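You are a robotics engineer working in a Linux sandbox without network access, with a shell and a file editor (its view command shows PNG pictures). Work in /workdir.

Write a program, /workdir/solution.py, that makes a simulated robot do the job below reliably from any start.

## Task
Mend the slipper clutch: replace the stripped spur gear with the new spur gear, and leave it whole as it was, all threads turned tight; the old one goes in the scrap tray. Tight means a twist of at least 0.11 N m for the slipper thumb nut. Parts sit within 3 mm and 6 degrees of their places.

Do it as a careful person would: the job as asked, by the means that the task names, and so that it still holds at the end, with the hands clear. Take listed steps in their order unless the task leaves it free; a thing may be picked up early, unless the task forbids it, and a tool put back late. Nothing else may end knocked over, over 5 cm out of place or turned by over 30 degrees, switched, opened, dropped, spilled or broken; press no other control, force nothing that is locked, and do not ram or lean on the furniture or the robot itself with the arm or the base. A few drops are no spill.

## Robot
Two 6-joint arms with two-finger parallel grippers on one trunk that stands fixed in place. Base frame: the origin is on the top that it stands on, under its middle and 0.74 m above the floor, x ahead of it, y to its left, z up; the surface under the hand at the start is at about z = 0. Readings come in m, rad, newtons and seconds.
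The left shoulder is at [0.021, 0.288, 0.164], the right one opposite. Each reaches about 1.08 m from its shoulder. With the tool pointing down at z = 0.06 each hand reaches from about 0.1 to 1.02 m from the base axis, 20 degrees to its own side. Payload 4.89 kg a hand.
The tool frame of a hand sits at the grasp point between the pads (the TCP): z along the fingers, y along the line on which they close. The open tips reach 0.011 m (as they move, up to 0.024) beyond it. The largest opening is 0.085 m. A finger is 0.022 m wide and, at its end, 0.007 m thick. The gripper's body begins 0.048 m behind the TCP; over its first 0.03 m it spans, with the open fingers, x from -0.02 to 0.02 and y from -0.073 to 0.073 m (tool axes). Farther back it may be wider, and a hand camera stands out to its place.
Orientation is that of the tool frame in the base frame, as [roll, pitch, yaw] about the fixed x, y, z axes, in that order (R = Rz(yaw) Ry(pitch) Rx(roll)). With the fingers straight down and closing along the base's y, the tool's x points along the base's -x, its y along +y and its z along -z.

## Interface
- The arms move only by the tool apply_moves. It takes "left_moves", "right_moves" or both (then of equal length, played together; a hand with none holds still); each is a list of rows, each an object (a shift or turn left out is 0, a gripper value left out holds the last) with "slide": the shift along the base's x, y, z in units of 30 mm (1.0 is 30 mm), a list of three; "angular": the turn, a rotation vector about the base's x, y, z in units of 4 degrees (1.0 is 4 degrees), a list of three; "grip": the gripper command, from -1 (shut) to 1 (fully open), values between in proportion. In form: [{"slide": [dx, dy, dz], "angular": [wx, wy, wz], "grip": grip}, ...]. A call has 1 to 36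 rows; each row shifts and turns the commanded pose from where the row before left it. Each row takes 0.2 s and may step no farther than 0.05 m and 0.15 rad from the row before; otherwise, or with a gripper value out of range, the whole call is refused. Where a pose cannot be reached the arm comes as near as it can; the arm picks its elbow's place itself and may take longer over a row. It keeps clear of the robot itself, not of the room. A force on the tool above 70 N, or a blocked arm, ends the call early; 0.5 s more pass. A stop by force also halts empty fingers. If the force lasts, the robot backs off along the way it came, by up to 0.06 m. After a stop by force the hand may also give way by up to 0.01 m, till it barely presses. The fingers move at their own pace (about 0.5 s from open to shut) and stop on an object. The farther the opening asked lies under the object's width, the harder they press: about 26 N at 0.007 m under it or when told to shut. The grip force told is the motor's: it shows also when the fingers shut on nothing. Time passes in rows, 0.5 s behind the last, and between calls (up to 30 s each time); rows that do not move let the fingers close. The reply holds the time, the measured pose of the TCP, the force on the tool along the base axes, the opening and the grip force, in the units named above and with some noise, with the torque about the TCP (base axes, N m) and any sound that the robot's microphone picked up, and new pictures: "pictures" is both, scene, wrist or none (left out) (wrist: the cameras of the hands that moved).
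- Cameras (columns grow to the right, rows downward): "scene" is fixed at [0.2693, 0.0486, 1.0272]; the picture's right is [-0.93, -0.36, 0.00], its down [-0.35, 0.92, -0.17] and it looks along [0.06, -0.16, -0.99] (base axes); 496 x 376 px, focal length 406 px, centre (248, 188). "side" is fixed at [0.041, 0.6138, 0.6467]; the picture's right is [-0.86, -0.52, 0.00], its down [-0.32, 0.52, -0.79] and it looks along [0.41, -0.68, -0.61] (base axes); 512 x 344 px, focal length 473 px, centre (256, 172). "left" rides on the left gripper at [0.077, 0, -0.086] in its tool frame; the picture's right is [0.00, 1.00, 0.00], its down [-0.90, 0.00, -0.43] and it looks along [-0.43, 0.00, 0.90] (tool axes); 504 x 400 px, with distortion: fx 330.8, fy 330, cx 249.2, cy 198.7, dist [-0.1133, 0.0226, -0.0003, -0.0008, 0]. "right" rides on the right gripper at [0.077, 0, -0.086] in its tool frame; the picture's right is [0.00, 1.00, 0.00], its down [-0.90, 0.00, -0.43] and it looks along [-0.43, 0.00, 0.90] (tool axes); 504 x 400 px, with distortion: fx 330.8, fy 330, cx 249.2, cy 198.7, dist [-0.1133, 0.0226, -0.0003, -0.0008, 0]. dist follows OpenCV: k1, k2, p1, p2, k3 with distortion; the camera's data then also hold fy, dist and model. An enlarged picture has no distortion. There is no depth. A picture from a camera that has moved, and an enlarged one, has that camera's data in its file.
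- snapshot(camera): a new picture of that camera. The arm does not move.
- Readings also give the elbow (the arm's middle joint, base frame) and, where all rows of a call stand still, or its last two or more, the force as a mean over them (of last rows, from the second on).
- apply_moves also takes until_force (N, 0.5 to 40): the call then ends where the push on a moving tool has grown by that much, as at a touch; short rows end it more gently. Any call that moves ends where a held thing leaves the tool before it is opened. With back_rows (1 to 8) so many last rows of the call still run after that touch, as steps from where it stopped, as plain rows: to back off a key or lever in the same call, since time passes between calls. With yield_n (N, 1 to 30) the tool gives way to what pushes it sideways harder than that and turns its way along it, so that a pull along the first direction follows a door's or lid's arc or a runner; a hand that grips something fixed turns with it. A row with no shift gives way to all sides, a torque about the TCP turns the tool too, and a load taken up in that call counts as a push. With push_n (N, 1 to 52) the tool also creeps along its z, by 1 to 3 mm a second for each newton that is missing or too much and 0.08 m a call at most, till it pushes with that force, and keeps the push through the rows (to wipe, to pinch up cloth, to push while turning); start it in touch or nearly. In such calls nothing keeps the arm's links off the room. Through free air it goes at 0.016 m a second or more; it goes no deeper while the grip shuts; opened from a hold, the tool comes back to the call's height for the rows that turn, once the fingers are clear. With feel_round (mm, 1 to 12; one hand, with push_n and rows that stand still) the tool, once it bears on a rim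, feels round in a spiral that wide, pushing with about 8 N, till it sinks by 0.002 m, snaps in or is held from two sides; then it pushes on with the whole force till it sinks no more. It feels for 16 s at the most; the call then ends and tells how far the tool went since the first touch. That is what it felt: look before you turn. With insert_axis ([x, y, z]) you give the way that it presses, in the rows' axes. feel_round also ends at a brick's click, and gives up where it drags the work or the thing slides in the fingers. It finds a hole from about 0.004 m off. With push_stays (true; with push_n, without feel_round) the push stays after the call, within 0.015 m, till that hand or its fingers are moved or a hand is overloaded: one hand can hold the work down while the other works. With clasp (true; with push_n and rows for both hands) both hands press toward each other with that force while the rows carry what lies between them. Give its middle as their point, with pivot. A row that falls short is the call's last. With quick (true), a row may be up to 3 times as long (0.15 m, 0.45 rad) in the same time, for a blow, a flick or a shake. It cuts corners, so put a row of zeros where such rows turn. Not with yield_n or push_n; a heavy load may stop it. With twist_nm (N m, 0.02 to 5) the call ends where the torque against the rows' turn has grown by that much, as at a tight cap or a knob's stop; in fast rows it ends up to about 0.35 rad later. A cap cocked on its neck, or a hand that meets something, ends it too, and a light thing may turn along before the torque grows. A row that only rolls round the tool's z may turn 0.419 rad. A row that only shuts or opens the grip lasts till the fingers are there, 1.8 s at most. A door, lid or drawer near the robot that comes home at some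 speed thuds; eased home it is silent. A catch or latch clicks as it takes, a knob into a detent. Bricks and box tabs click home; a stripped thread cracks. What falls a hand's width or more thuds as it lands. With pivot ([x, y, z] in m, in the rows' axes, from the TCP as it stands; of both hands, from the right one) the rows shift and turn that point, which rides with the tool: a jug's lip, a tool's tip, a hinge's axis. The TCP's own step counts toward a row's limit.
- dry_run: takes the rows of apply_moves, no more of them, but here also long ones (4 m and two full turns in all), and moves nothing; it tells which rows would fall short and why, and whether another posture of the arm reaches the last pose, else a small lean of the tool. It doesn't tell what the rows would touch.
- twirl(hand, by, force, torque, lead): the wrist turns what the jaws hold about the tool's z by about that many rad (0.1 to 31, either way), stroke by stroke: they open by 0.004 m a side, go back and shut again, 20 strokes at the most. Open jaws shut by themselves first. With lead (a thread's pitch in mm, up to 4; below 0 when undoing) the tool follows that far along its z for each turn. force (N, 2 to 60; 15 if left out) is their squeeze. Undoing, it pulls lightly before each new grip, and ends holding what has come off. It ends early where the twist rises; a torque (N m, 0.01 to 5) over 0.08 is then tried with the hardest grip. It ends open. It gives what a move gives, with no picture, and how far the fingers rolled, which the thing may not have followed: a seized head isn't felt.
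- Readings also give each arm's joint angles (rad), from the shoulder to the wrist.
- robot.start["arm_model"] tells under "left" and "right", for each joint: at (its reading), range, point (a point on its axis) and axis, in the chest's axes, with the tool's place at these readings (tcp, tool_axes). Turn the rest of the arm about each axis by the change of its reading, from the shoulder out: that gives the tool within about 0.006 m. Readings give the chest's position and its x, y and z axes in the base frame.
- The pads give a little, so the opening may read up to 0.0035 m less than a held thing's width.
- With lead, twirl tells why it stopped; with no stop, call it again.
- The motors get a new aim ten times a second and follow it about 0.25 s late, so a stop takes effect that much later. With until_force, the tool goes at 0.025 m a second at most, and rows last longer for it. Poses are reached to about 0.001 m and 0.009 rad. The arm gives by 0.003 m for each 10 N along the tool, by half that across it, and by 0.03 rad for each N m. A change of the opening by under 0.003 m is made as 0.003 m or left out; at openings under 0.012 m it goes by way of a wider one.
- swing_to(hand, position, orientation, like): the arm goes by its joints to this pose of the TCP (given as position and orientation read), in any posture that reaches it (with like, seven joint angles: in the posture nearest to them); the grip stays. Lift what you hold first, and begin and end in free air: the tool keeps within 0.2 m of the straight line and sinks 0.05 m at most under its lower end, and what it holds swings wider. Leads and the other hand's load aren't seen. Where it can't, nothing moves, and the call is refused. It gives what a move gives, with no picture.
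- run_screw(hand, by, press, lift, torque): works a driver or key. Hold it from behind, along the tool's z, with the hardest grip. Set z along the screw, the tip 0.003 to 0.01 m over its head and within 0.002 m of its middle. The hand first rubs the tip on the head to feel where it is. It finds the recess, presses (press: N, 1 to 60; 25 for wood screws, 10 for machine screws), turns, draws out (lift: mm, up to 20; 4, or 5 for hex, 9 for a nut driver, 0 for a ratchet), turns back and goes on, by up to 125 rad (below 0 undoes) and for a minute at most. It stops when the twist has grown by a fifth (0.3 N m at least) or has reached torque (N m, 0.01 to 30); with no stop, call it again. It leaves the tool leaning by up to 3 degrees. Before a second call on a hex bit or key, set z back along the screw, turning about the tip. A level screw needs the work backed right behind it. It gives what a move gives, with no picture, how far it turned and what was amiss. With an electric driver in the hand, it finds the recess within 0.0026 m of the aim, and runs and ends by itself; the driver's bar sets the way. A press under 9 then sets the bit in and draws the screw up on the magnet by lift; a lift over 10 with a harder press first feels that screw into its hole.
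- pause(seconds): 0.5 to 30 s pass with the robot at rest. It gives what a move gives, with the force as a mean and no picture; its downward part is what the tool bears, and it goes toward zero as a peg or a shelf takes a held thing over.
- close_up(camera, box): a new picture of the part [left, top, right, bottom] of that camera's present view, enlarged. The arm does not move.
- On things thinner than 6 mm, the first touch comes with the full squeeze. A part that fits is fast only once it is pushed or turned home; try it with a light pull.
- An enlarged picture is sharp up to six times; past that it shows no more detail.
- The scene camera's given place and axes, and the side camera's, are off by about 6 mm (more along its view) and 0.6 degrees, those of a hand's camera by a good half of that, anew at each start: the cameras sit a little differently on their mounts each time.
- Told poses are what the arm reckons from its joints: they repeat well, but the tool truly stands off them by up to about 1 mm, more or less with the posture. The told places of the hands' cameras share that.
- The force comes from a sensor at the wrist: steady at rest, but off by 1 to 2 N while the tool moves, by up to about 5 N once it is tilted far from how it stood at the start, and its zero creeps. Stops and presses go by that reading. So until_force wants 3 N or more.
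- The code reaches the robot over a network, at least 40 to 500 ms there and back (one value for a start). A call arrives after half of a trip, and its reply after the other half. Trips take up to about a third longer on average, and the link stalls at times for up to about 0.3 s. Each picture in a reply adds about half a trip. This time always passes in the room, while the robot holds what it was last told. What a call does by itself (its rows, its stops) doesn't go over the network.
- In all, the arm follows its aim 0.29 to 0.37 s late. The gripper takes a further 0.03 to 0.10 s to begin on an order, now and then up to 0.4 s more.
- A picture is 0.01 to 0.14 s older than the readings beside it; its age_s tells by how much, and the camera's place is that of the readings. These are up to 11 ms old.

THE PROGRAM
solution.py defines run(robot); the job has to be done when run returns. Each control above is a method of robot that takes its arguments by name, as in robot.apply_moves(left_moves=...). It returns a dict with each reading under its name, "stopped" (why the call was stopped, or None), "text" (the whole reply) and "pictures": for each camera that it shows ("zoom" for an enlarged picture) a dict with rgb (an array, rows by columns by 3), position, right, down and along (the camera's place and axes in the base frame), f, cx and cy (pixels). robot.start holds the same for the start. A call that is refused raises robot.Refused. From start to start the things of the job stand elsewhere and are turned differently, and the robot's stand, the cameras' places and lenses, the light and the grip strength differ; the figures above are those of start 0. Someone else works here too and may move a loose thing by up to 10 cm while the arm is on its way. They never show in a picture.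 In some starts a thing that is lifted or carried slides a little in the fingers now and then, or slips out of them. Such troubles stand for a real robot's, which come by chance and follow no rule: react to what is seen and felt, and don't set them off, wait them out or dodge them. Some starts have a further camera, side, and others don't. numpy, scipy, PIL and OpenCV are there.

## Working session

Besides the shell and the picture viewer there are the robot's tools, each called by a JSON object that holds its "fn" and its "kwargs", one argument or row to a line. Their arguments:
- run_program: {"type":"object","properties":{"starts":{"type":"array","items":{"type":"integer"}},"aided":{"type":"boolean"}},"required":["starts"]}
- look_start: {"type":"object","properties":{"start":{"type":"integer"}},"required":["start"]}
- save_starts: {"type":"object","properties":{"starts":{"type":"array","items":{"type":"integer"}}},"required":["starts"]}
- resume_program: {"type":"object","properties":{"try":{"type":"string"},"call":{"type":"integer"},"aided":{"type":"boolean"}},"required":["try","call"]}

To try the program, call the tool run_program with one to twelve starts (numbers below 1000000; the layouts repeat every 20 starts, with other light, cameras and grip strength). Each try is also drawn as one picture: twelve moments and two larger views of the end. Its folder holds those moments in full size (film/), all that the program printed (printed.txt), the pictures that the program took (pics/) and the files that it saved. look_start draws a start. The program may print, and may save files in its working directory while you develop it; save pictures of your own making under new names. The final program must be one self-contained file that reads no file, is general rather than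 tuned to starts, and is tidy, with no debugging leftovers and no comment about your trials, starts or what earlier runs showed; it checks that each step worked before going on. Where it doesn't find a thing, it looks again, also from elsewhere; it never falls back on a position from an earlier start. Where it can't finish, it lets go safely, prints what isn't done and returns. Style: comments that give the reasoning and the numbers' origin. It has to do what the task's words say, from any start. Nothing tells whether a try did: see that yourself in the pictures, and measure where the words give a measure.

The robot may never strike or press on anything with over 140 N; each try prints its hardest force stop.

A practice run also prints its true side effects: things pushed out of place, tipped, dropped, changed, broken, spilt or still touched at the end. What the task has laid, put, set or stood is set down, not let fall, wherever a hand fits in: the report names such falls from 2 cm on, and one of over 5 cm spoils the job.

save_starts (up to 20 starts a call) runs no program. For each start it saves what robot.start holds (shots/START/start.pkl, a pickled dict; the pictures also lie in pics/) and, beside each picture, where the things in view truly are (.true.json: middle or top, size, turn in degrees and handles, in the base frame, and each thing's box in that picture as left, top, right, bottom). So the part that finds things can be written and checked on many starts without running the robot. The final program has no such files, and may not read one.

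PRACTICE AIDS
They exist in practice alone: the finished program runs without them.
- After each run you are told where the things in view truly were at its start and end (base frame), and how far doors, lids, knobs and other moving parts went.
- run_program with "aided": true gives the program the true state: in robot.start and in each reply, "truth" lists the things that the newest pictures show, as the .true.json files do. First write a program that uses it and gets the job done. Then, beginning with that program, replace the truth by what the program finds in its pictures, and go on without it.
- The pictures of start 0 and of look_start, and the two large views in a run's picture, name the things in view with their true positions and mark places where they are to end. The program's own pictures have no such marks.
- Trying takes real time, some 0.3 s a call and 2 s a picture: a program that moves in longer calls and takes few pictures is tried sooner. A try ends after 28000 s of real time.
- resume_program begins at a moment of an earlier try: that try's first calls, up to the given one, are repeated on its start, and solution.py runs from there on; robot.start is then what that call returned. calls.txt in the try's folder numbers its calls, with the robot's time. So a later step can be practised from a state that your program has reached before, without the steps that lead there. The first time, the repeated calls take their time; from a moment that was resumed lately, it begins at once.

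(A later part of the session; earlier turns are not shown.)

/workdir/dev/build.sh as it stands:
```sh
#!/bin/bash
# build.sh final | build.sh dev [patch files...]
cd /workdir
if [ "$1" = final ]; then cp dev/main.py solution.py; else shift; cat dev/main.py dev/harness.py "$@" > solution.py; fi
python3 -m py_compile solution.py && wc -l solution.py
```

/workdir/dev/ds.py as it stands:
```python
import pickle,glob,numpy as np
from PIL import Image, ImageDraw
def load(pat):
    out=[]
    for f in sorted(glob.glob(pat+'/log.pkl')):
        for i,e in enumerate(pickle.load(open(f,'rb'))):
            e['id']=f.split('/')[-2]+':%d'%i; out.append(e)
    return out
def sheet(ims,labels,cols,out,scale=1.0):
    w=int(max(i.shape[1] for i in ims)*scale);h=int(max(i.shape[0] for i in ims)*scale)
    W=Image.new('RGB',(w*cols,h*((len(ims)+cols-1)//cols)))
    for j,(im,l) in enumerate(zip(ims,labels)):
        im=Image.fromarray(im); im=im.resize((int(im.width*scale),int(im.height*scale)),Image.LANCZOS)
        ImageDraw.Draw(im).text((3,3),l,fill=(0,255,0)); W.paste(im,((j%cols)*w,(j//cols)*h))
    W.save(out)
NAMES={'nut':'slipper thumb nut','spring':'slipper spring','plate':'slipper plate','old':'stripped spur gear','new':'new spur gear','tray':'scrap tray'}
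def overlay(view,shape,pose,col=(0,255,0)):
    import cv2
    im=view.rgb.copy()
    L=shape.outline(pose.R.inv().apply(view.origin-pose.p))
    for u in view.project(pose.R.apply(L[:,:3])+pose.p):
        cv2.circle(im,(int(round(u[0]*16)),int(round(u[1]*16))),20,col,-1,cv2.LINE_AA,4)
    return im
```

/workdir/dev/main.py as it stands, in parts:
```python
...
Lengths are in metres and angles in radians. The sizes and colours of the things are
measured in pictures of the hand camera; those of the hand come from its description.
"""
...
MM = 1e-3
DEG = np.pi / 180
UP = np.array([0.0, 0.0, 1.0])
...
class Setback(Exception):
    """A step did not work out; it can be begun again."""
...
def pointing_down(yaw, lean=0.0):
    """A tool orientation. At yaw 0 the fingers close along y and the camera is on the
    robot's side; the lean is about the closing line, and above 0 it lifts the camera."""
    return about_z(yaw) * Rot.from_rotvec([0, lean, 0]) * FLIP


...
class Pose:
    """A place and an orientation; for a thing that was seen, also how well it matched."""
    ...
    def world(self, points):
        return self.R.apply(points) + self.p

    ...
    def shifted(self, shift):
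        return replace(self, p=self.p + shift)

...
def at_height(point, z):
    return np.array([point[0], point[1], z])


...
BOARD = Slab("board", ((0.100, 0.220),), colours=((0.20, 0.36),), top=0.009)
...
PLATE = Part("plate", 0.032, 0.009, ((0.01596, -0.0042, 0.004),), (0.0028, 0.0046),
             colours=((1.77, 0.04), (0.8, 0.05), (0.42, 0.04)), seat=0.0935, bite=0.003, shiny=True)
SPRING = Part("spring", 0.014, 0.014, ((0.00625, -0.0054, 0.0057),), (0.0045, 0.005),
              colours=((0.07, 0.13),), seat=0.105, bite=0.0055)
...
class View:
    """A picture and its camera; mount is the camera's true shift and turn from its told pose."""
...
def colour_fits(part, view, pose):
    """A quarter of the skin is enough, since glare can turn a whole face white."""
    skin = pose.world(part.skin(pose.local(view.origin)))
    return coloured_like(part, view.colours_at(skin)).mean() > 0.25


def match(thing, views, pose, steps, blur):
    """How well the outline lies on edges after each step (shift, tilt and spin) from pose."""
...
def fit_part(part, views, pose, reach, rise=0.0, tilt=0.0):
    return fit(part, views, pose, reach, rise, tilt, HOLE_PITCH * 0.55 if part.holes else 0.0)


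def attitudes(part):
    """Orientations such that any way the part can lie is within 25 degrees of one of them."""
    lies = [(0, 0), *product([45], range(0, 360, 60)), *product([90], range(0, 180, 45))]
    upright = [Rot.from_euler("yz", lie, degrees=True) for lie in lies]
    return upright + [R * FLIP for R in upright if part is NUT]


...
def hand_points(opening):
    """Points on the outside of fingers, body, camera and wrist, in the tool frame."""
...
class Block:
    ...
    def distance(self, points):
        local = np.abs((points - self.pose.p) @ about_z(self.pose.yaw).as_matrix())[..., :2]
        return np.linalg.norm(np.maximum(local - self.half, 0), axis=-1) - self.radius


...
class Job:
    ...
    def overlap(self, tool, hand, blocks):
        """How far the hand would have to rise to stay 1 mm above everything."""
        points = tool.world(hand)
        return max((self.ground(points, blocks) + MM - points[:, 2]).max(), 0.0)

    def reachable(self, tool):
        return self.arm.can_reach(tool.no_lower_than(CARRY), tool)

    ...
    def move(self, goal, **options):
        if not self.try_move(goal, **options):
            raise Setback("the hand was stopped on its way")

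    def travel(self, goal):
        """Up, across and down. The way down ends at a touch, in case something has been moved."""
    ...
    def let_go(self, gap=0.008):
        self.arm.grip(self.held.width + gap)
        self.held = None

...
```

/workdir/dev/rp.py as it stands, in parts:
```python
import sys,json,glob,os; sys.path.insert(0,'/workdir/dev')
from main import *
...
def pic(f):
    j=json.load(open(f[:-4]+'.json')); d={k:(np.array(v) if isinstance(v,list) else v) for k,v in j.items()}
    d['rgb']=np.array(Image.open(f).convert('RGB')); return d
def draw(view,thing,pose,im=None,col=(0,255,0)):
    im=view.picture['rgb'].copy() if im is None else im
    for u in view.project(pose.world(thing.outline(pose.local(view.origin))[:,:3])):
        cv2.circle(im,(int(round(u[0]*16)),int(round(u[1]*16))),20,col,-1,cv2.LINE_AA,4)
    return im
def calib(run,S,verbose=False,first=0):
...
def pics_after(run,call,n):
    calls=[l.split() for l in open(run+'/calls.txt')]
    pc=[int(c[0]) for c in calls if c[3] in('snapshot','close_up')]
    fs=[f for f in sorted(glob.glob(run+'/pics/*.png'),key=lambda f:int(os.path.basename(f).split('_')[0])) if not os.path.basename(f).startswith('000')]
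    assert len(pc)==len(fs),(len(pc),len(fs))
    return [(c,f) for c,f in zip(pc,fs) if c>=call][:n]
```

```bash
cd /workdir; for d in runs/*_start*; do if grep -q "slipped\|left the tool" $d/printed.txt $d/out.txt 2>/dev/null && ! grep -q "^DROP\|PLAN" $d/printed.txt $d/out.txt 2>/dev/null; then echo "$d: $(cat $d/printed.txt $d/out.txt 2>/dev/null | grep -m1 'slipped\|left the tool' | cut -c1-150)"; fi; done; echo; ls runs | cut -c1-3 | sort | uniq -c | tr '\n' ' '; echo; echo == 250; grep -v "colour " runs/035_start250/out.txt | grep -A22 "DROP stripped"; echo == 255;  grep -v "colour " runs/035_start255/out.txt | grep -A14 "DROP spring"
```

```text
runs/006_start0: lift t 419.4 p [0.2617, 0.1174, 0.0984] o [3.142, 0.0, 1.576] F [0.1, 0.0, -0.3] T [-0.01, 0.02, 0.0] open 0.046 gf 0.0 stop stopped in row 7 (left ha
runs/023_start107: fitting the plate: the plate slipped out of the fingers
runs/026_start120: fitting the plate: the plate slipped out of the fingers
runs/027_start138: fitting the plate: the plate slipped out of the fingers

      1 002       1 003       1 004       1 005       1 006       1 007       1 008       4 009       1 010      12 011       2 012       1 013       4 014       8 015       1 016      12 017      10 018      12 023      12 024       1 025      12 026      12 027      12 028      10 029      12 030       6 031      12 032      12 033       8 034      11 035 
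== 250
DROP stripped gear at [  -2. -160.  143.] call 159
   apply_moves #160 t=419  [0.3094, -0.1779, 0.1432] [0.1, -0.6, 1.0] [0.07, -0.01, 0.0] None ['heard: thud']
putting the stripped gear in the tray: the stripped gear slipped out of the fingers
  identify #166 t=426 stripped gear -> [  -2.3 -158.9   16.9] tilt 0 yaw -0 sc 0.72 | err [0.3 0.2 0.9] tilt 0
  measure #177 t=441 stripped gear -> [  -2.6 -159.6   16. ] tilt 0 yaw -0 sc 0.77 | err [-0.  -0.5  0. ] tilt 0
  plan_grasp #178 t=441 stripped gear -> [  -2.6 -159.6   33.4] tilt 180 yaw 0 sc 0.00 0.0650
  see #183 t=452 stripped gear -> [  -2.7 -159.3   16. ] tilt 0 yaw -0 sc 0.76 | err [-0.1 -0.2  0. ] tilt 0
   apply_moves #184 t=456  [0.3096, -0.1778, 0.0384] [0.6, -0.9, 2.2] [0.03, 0.01, 0.01] stopped in row 12 (left hand): the force on the tool changed by as muc 
putting the stripped gear in the tray: the hand was stopped on its way
  plan_grasp #186 t=458 stripped gear -> [  -2.7 -159.3   34.9] tilt 180 yaw 23 sc 0.00 0.0580
  see #191 t=468 stripped gear -> [  -2.9 -159.8   16. ] tilt 0 yaw -0 sc 0.76 | err [-0.3  0.3  0. ] tilt 0
  see #193 t=472 stripped gear -> [  -3.1 -159.8   16. ] tilt 0 yaw -0 sc 0.68 | err [-0.6  0.3  0. ] tilt 0
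  set_down #209 t=511 [  -0.8 -160.1   35.3] tilt 180 yaw 179 sc 0.00 -> [  -0.9 -160.2   16.1] tilt 0 yaw 157 sc 0.00
  scrapped #212 t=514  -> True
  plan_grasp #213 t=514 new gear -> [ -0.2 134.9  36.5] tilt 180 yaw 90 sc 0.00 0.0650
  see #218 t=526 new gear -> [ -0.2 135.1  20.1] tilt 0 yaw 18 sc 0.73 | err [-0.7  0.2  0.1] tilt 0
  see #220 t=530 new gear -> [ -0.1 134.8  20.1] tilt 0 yaw 18 sc 0.71 | err [-0.5 -0.1  0.1] tilt 0
   SHORT #227 [311. 117. 175.] [ -0.   -0.  -89.8] off [0.4 0.2 2.4] [ 0.1  0.1 -0.3] [ 0.5 -0.2  0.   2.2  2.   1.6 -1. ]
  see #230 t=551 hub -> [ 0.1  0.1 79. ] tilt 0 yaw 0 sc 0.75
DROP new gear at [ -0.   0. 176.] call 231
fitting the new gear: the new gear slipped out of the fingers
  identify #238 t=562 new gear -> [ 0.6 -0.4 99.2] tilt 21 yaw 161 sc 0.40 | err [-0.7 -0.2 14.2] tilt 0
  identify #239 t=562 new gear -> None
== 255
DROP spring at [  7.  -4. 209.] call 239
   apply_moves #240 t=566  [0.2206, 0.0788, 0.2088] [0.1, 0.2, 0.0] [-0.01, 0.01, -0.02] None ['heard: thud']
fitting the spring: the spring slipped out of the fingers
  identify #246 t=573 spring -> [108.1 -76.8   8.9] tilt 19 yaw 2 sc 0.55 | err [ 0.2 -7.4  1.9] tilt 90
  identify #247 t=573 spring -> [108.1 -77.2   9.1] tilt 22 yaw 122 sc 0.60 | err [ 0.2 -7.8  2.1] tilt 90
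  identify #248 t=573 spring -> [-19.4  20.7  89.3] tilt 92 yaw -179 sc 0.47 | err [-127.3   90.1   82.3] tilt 90
  identify #249 t=573 spring -> [ 13.7 -25.7  91. ] tilt 84 yaw -1 sc 0.50 | err [-94.2  43.7  84. ] tilt 90
  identify #250 t=573 spring -> [-20.5  -7.   91.9] tilt 90 yaw -174 sc 0.35 | err [-128.4   62.4   84.9] tilt 90
  identify #251 t=573 spring -> [ -9.1 -19.2  88.4] tilt 92 yaw -101 sc 0.29 | err [-117.    50.2   81.4] tilt 90
  measure #262 t=596 spring -> [110.6 -78.1  -4.7] tilt 33 yaw -6 sc 0.39 | err [  2.7  -8.6 -11.7] tilt 90
  measure #272 t=615 spring -> None
  identify #275 t=627 spring -> [109.  -76.8  12.1] tilt 21 yaw 120 sc 0.55 | err [ 1.1 -7.3  5.1] tilt 90
  identify #276 t=627 spring -> None
  identify #277 t=627 spring -> [-48.6  12.5  47. ] tilt 88 yaw 91 sc 0.52 | err [-156.5   81.9   40. ] tilt 90
  identify #278 t=627 spring -> [109.4 -78.3   9.5] tilt 28 yaw 119 sc 0.54 | err [ 1.5 -8.9  2.5] tilt 90
```

```bash
cd /workdir && grep -v "colour " runs/035_start255/out.txt | grep -A400 "DROP spring" | grep "measure\|fitting" | head -50; cat > /tmp/seq3.py <<'E'
import sys; sys.path.insert(0,'/workdir/dev')
from rp import *
run='runs/035_start255'
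ims=[]
for c,f in pics_after(run,241,12):
    im=cv2.resize(pic(f)['rgb'],(378,300)); cv2.putText(im,str(c),(5,20),0,0.7,(0,255,0),2); ims.append(im)
Image.fromarray(np.vstack([np.hstack(ims[i:i+4]) for i in (0,4,8)])).save('/tmp/seq.png')
E
python3 /tmp/seq3.py
```

```text
fitting the spring: the spring slipped out of the fingers
  measure #262 t=596 spring -> [110.6 -78.1  -4.7] tilt 33 yaw -6 sc 0.39 | err [  2.7  -8.6 -11.7] tilt 90
  measure #272 t=615 spring -> None
  measure #291 t=648 spring -> None
  measure #310 t=680 spring -> None
  measure #320 t=699 spring -> None
  measure #330 t=718 spring -> None
  measure #349 t=750 spring -> None
  measure #359 t=769 spring -> None
  measure #369 t=788 spring -> None
  measure #388 t=820 spring -> None
  measure #398 t=839 spring -> None
fitting the spring: the fingers cannot get at the spring
  measure #419 t=876 spring -> [110.4 -78.2  -5. ] tilt 33 yaw -5 sc 0.40 | err [  2.5  -8.7 -12. ] tilt 90
  measure #429 t=894 spring -> None
  measure #439 t=914 spring -> None
  measure #458 t=946 spring -> None
  measure #468 t=965 spring -> None
  measure #487 t=998 spring -> None
  measure #497 t=1017 spring -> None
  measure #507 t=1036 spring -> None
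  measure #526 t=1069 spring -> None
  measure #536 t=1088 spring -> None
  measure #546 t=1107 spring -> None
  measure #565 t=1139 spring -> None
fitting the spring: the fingers cannot get at the spring
  measure #586 t=1176 spring -> [110.4 -78.4  -5.1] tilt 33 yaw -5 sc 0.40 | err [  2.5  -9.  -12.1] tilt 90
  measure #596 t=1196 spring -> None
  measure #606 t=1215 spring -> None
  measure #625 t=1247 spring -> None
  measure #644 t=1279 spring -> None
  measure #654 t=1298 spring -> None
  measure #673 t=1330 spring -> None
  measure #683 t=1349 spring -> None
  measure #693 t=1368 spring -> None
  measure #712 t=1400 spring -> None
  measure #722 t=1419 spring -> None
fitting the spring: the fingers cannot get at the spring
  measure #743 t=1455 spring -> [111.2 -77.9  -1.2] tilt 61 yaw 118 sc 0.40 | err [ 3.3 -8.4 -8.2] tilt 90
  measure #753 t=1474 spring -> None
  measure #763 t=1494 spring -> None
  measure #782 t=1526 spring -> None
  measure #801 t=1560 spring -> None
  measure #811 t=1579 spring -> None
  measure #821 t=1599 spring -> None
  measure #840 t=1632 spring -> None
  measure #850 t=1651 spring -> None
  measure #860 t=1671 spring -> None
  measure #879 t=1705 spring -> None
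fitting the spring: the fingers cannot get at the spring
```

View /tmp/seq.png

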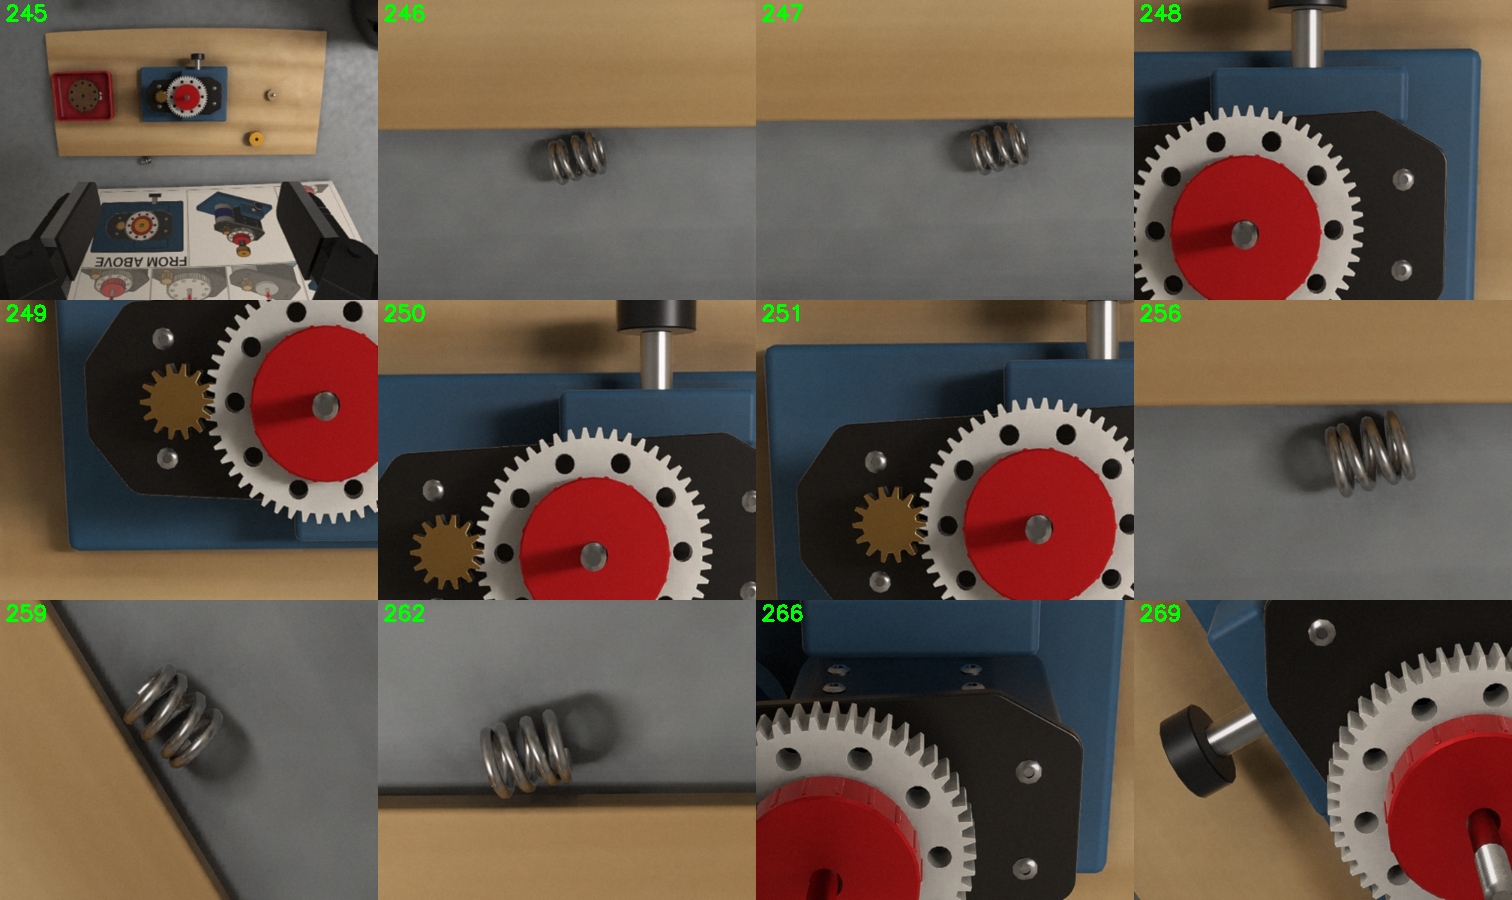

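```bash
cd /workdir && cat > /tmp/l.py <<'E'
import sys; sys.path.insert(0,'/workdir/dev')
from rp import *
run='runs/035_start255'; S=(0.212,0.082)
m,_=calib(run,S)
vs=[View(pic(pics_after(run,c,1)[0][1]),m) for c in (256,259,262)]
true=Pose(np.array([0.3205,0.0128,0.007]),Rot.from_euler('yz',[90,105],degrees=True))
ims=[]
for t in (75,90,105):
    f=fit_part(SPRING,vs,Pose(true.p,Rot.from_euler('yz',[90,t],degrees=True)),2*MM,2*MM,10*DEG)
    print(t,f.p/MM,f.axis,f.score,[round(match(SPRING,[v],f,np.zeros((1,6)),0.15*MM)[0],2) for v in vs],[colour_fits(SPRING,v,f) for v in vs])
ims+=[draw(v,SPRING,f) for v in vs]
guess=Pose(np.array([0.212+0.1081,0.082-0.0772,0.009]),Rot.from_euler('yz',[22,122],degrees=True))
for R in [guess.R]+attitudes(SPRING):
    a=fit_part(SPRING,vs[:1],Pose(guess.p,R),8*MM,0.015,25*DEG); b=fit_part(SPRING,vs,a,MM,0.02,8*DEG)
    print(np.round(R.apply(UP),1),(a.p-true.p)/MM,round(a.score,2),'->',(b.p-true.p)/MM,b.axis,round(b.score,2))
ims+=[draw(v,SPRING,b) for v in vs]
Image.fromarray(np.vstack([np.hstack(ims[:3]),np.hstack(ims[3:])])).save('/tmp/seq.png')
E
python3 /tmp/l.py; grep -l "tilt 9[0-9]\|tilt 8[0-9]" runs/0{25,28,35}_*/out.txt | xargs grep -H "measure.*spring" | grep "tilt [789][0-9]$" | grep -v start255 | cut -c1-190; ls dev
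```

```text
75 [322.07  11.11   5.44] [0.09 1.   0.04] 0.19936650300727854 [np.float64(0.14), np.float64(0.23), np.float64(0.23)] [np.True_, np.True_, np.True_]
90 [322.49  12.86   5.03] [-0.16  0.97 -0.17] 0.29373834125462356 [np.float64(0.24), np.float64(0.28), np.float64(0.36)] [np.True_, np.True_, np.True_]
105 [321.88  11.64   5.08] [-0.2   0.98  0.07] 0.29983485757637457 [np.float64(0.22), np.float64(0.33), np.float64(0.35)] [np.True_, np.True_, np.True_]
[-0.2  0.3  0.9] [  5.3   -9.35 -11.98] 0.57 -> [  3.04 -10.02  -4.93] [-0.29  0.07  0.95] 0.36
[0. 0. 1.] [  5.42  -9.44 -12.71] 0.52 -> [  3.18 -10.08  -4.35] [-0.31  0.06  0.95] 0.36
[0.7 0.  0.7] [  3.65  -8.29 -12.96] 0.37 -> [  3.22  -8.46 -11.81] [ 0.25 -0.49  0.84] 0.39
[0.4 0.6 0.7] [  3.23 -11.65  -7.63] 0.38 -> [  3.92 -11.73 -12.41] [-0.01  0.37  0.93] 0.33
[-0.4  0.6  0.7] [  5.81 -10.46 -12.99] 0.52 -> [  3.09 -10.    -4.88] [-0.29  0.06  0.96] 0.36
[-0.7  0.   0.7] [  5.88  -9.55 -12.96] 0.5 -> [  3.09 -10.12  -4.76] [-0.3   0.07  0.95] 0.37
[-0.4 -0.6  0.7] [ 4.4  -7.67 -9.87] 0.47 -> [  4.91  -8.54 -11.29] [-0.08 -0.34  0.94] 0.29
[ 0.4 -0.6  0.7] [  4.72  -6.68 -12.41] 0.43 -> [ 3.96 -7.67 -9.03] [ 0.12 -0.69  0.71] 0.3
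[1. 0. 0.] [-1.09 -5.11  5.76] 0.53 -> [ 1.92 -3.99 -6.7 ] [0.94 0.26 0.24] 0.27
[0.7 0.7 0. ] [-2.35 -3.93  7.34] 0.42 -> [ 1.35 -3.03 -5.16] [0.94 0.22 0.24] 0.27
[0. 1. 0.] [  5.04  -7.27 -12.69] 0.42 -> [ 3.69 -7.41 -6.47] [-0.17  0.88  0.44] 0.39
[-0.7  0.7  0. ] [  4.92  -7.54 -12.21] 0.44 -> [ 3.68 -7.44 -6.65] [-0.16  0.88  0.45] 0.39
S.pkl
base.py
base2.py
build.sh
cal.pkl
cal.py
col.py
dims.py
ds.py
endsheet.py
harness.py
main.py
main_v033.py
main_v1.py
main_v2.py
main_v3.py
main_v4.py
mont.py
p_brk.py
p_drop.py
p_exp.py
p_move.py
p_off.py
p_spin.py
rect.py
rp.py
skel.py
t1.py
t2.py
t3.py
t4.py
t5.py
t6.py
v.png
vis.pygrep: runs/025_*/out.txt: No such file or directory
```

View /tmp/seq.png

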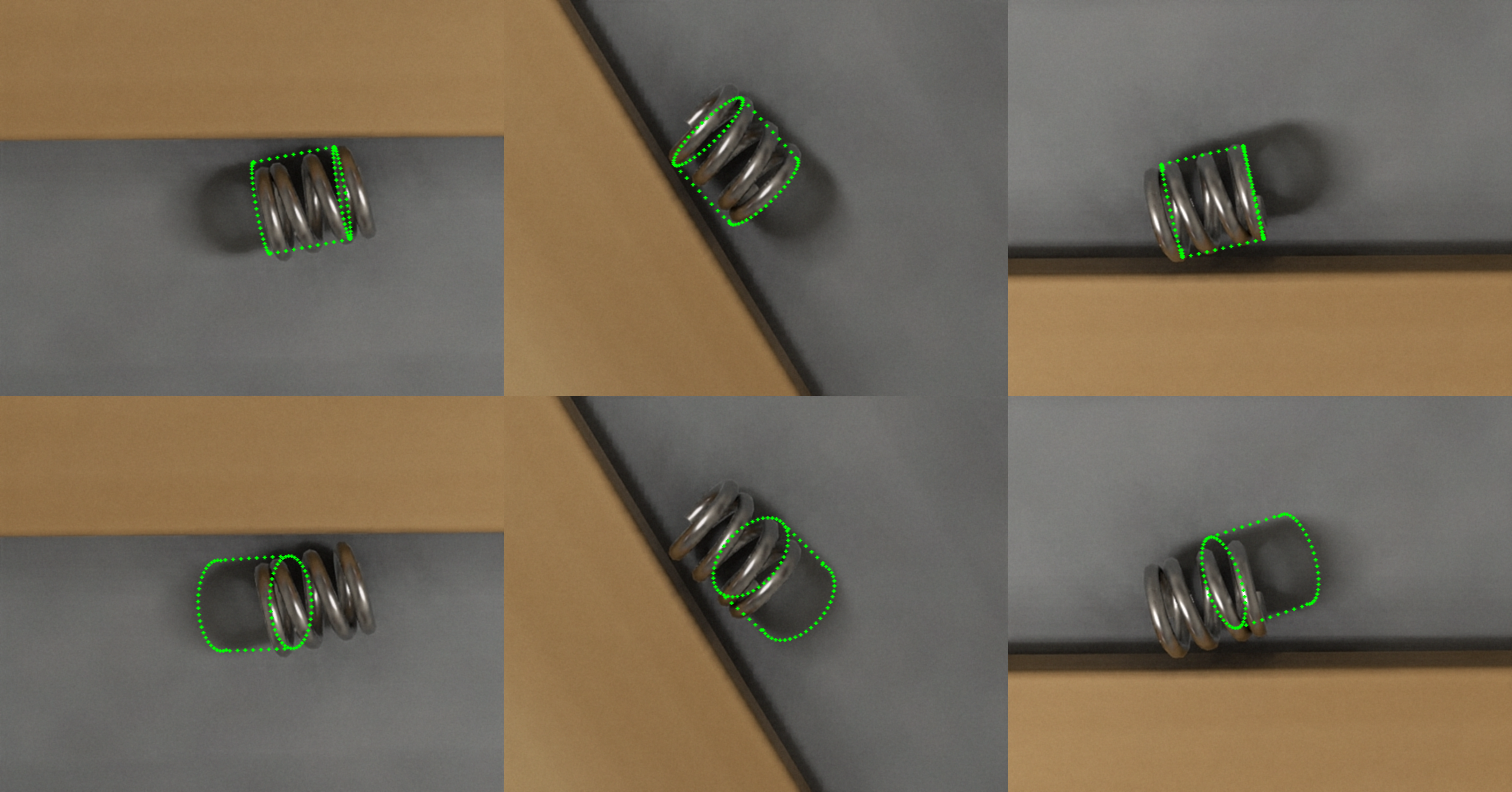

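```bash
cd /workdir && for f in runs/*/out.txt; do grep -H "\(measure\|see\).* spring" $f | grep "tilt [6-9][0-9]$\|tilt 1[0-2][0-9]$" | head -3; done | grep -v start255 | cut -c1-200; echo; for d in runs/023_start107 runs/026_start120 runs/027_start138; do echo == $d; cat $d/out.txt $d/printed.txt 2>/dev/null | grep -v "colour " | grep -m1 -B6 -A6 "slipped" | cut -c1-220; done; echo; grep -h "DROP spring" runs/*/out.txt | wc -l
```

```text
runs/015_start27/out.txt:  measure #249 t=604 spring -> [-46.3  11.6  32.6] tilt 89 yaw 40 sc 0.36 | err [  -8.9 -500.1   25.6] tilt 90
runs/015_start27/out.txt:  measure #266 t=642 spring -> [ 15.5 -32.6  69.7] tilt 81 yaw -170 sc 0.35 | err [  53.  -544.2   62.7] tilt 90
runs/015_start27/out.txt:  measure #349 t=782 spring -> [-46.2  11.4  32.6] tilt 89 yaw 98 sc 0.36 | err [  -8.8 -500.2   25.6] tilt 90

== runs/023_start107
   apply_moves #188 t=450  [0.2616, -0.0167, 0.1024] [0.3, 0.0, 1.1] [-0.02, 0.02, 0.03] stopped in row 3 (left hand): it sank and bears again, or is held from 
  see #192 t=454 new gear -> [-0.5  0.3 85. ] tilt 0 yaw 18 sc 0.63 | err [0.4 0.8 0. ] tilt 0
  plan_grasp #193 t=454 plate -> [ 66.3 185.7  33.5] tilt 180 yaw 90 sc 0.00 0.0460
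  see #198 t=464 plate -> [ 66.4 185.7  13.5] tilt 0 yaw 0 sc 0.81 | err [-0.6  0.2 -0.5] tilt 0
  see #200 t=468 plate -> [ 66.4 185.9  13.5] tilt 0 yaw 0 sc 0.79 | err [-0.6  0.4 -0.5] tilt 0
   apply_moves #207 t=484  [0.328, 0.1686, 0.152] [0.5, 0.2, 0.6] [-0.03, 0.06, 0.01] stopped in row 6 (left hand): the held thing left the tool; the comman ['heard: thud']
fitting the plate: the plate slipped out of the fingers
  identify #213 t=491 plate -> [ 66.7 186.1  13.9] tilt 0 yaw -0 sc 0.81 | err [ 0.6  0.7 -0.1] tilt 0
  measure #224 t=505 plate -> [ 65.9 186.   14.2] tilt 0 yaw -0 sc 0.82 | err [-0.2  0.6  0.2] tilt 0
  plan_grasp #225 t=505 plate -> [ 65.9 186.   34.2] tilt 180 yaw 90 sc 0.00 0.0460
  see #230 t=517 plate -> [ 65.4 186.6  14.2] tilt 0 yaw -0 sc 0.71 | err [-0.6  1.1  0.2] tilt 0
  see #232 t=520 plate -> [ 65.8 186.6  14.2] tilt 0 yaw -0 sc 0.68 | err [-0.3  1.1  0.2] tilt 0
  see #243 t=541 new gear -> [-0.2  0.6 85. ] tilt 0 yaw 18 sc 0.65 | err [0.7 1.1 0. ] tilt 0
== runs/026_start120
  see #190 t=442 new gear -> [ 0.3 -0.3 85. ] tilt 0 yaw -18 sc 0.68 | err [0.3 0.2 0. ] tilt 0
  plan_grasp #191 t=442 plate -> [ 65.6 183.9  33.5] tilt 180 yaw 90 sc 0.00 0.0460
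  see #196 t=451 plate -> [ 65.6 183.6  13.5] tilt 0 yaw 0 sc 0.80 | err [ 0.5  0.1 -0.5] tilt 0
  see #198 t=455 plate -> [ 65.7 183.5  13.5] tilt 0 yaw 0 sc 0.79 | err [ 0.6 -0.  -0.5] tilt 0
   SHORT #205 [327.3 165.4 175. ] [ -0.   -0.  -89.8] off [ 0.8 -0.1 -2.3] [ 0.3 -0.2  0. ] [ 0.4 -0.3  0.   2.3  2.   1.6 -1.2]
   apply_moves #207 t=473  [0.3187, 0.1999, 0.1768] [0.9, 0.8, -0.2] [-0.11, 0.12, 0.03] stopped in row 2 (left hand): the held thing left the tool; the comman ['heard: thud']
fitting the plate: the plate slipped out of the fingers
  identify #212 t=479 plate -> [ 57.5 210.   14.8] tilt 3 yaw -0 sc 0.78 | err [-0.5 -0.6  0.8] tilt 0
  measure #223 t=492 plate -> [ 58.5 210.8  13.5] tilt 0 yaw -0 sc 0.84 | err [ 0.4  0.3 -0.5] tilt 0
  plan_grasp #224 t=492 plate -> [ 58.5 210.8  33.5] tilt 180 yaw 90 sc 0.00 0.0460
  see #229 t=503 plate -> [ 58.3 211.   13.5] tilt 0 yaw -0 sc 0.82 | err [ 0.2  0.5 -0.5] tilt 0
  see #231 t=506 plate -> [ 58.6 210.6  13.5] tilt 0 yaw -0 sc 0.80 | err [ 0.5  0.  -0.5] tilt 0
   apply_moves #237 t=516  [0.3207, 0.1927, 0.0881] [0.8, 0.7, -1.1] [-0.12, 0.11, 0.01] stopped in row 20 (left hand): the held thing left the tool; the comma 
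== runs/027_start138
  see #188 t=473 new gear -> [ 0.3 -0.5 85. ] tilt 0 yaw -19 sc 0.62 | err [-0.5 -0.4  0. ] tilt 0
  plan_grasp #189 t=473 plate -> [ 66.5 185.6  33.5] tilt 180 yaw 90 sc 0.00 0.0460
  see #194 t=484 plate -> [ 66.3 185.5  13.5] tilt 0 yaw 0 sc 0.79 | err [-0.5 -0.4 -0.5] tilt 0
  see #196 t=488 plate -> [ 66.6 185.6  13.5] tilt 0 yaw 0 sc 0.79 | err [-0.3 -0.3 -0.5] tilt 0
   SHORT #203 [377.  117.4 175. ] [ -0.    0.  -90.2] off [-0.3  0.3 -1.8] [ 0.2 -0.  -0.3] [ 0.5 -0.1  0.   2.1  2.   1.6 -1.1]
   apply_moves #206 t=510  [0.335, 0.1904, 0.1408] [-0.3, 0.1, -0.2] [0.0, -0.07, 0.02] stopped in row 2 (left hand): the held thing left the tool; the comman ['heard: thud']
fitting the plate: the plate slipped out of the fingers
  identify #211 t=516 plate -> [ 23.5 258.6   5.9] tilt 1 yaw 0 sc 0.77 | err [-0.4 -0.3  0.9] tilt 0
  measure #222 t=532 plate -> [ 23.1 258.5   4.5] tilt 0 yaw 0 sc 0.66 | err [-0.8 -0.4 -0.5] tilt 0
  plan_grasp #223 t=532 plate -> [ 23.1 258.5  24.5] tilt 180 yaw 90 sc 0.00 0.0460
  see #228 t=545 plate -> [ 23.1 258.8   4.5] tilt 0 yaw 0 sc 0.83 | err [-0.7 -0.1 -0.5] tilt 0
  see #230 t=548 plate -> [ 23.1 258.8   4.5] tilt 0 yaw 0 sc 0.80 | err [-0.7 -0.1 -0.5] tilt 0
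   apply_moves #236 t=558  [0.3341, 0.1904, 0.0529] [0.2, 0.1, -0.5] [-0.01, 0.03, 0.0] stopped in row 10 (left hand): the held thing left the tool; the comma 

13
```

```bash
cd /workdir && cat > dev/p_lie.py <<'E'

def patch(job):
    """Lays the spring on its side the first time that it is parked."""
    import zlib
    rng = np.random.default_rng(zlib.crc32(job.robot.start['pictures']['scene']['rgb'].tobytes()))
    park, state = Job.park, {'n': 0}
    def park2(self):
        if self.held is not SPRING or state['n']:
            return park(self)
        state['n'] = 1
        blocks = self.blocks(); hand = hand_points(0.03)
        for _ in range(400):
            spot = self.where[BOARD].world([rng.uniform(-0.07, 0.06), rng.choice([-1, 1]) * rng.uniform(0.08, 0.19), 0])
            if min(b.distance(spot) for b in blocks) < 0.03: continue
            R = pointing_down(rng.uniform(-180, 120) * DEG, 62 * DEG)
            tool = Pose(at_height(spot, BOARD.top + 0.012) - R.apply(self.hold.p), R)
            rise = self.overlap(tool, hand, blocks)
            tool = tool.shifted(rise * UP)
            if rise < 0.012 and self.reachable(tool): break
        self.travel(tool); self.let_go(); self.move(self.arm.aim.shifted(0.05 * UP))
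        print('LAID at', np.round((spot - self.shaft.p) / MM), 'call', job.robot.n)
        raise Setback('laid on its side')
    Job.park = park2
    Job.TRIES = NTRIES
    if STOP:
        take_off = Job.take_off
        def take2(self, part):
            if part is PLATE: raise SystemError('stop here')
            return take_off(self, part)
        Job.take_off = take2
NTRIES = 2
STOP = True
E
dev/build.sh dev dev/p_lie.py
```

```text
1496 solution.py
```

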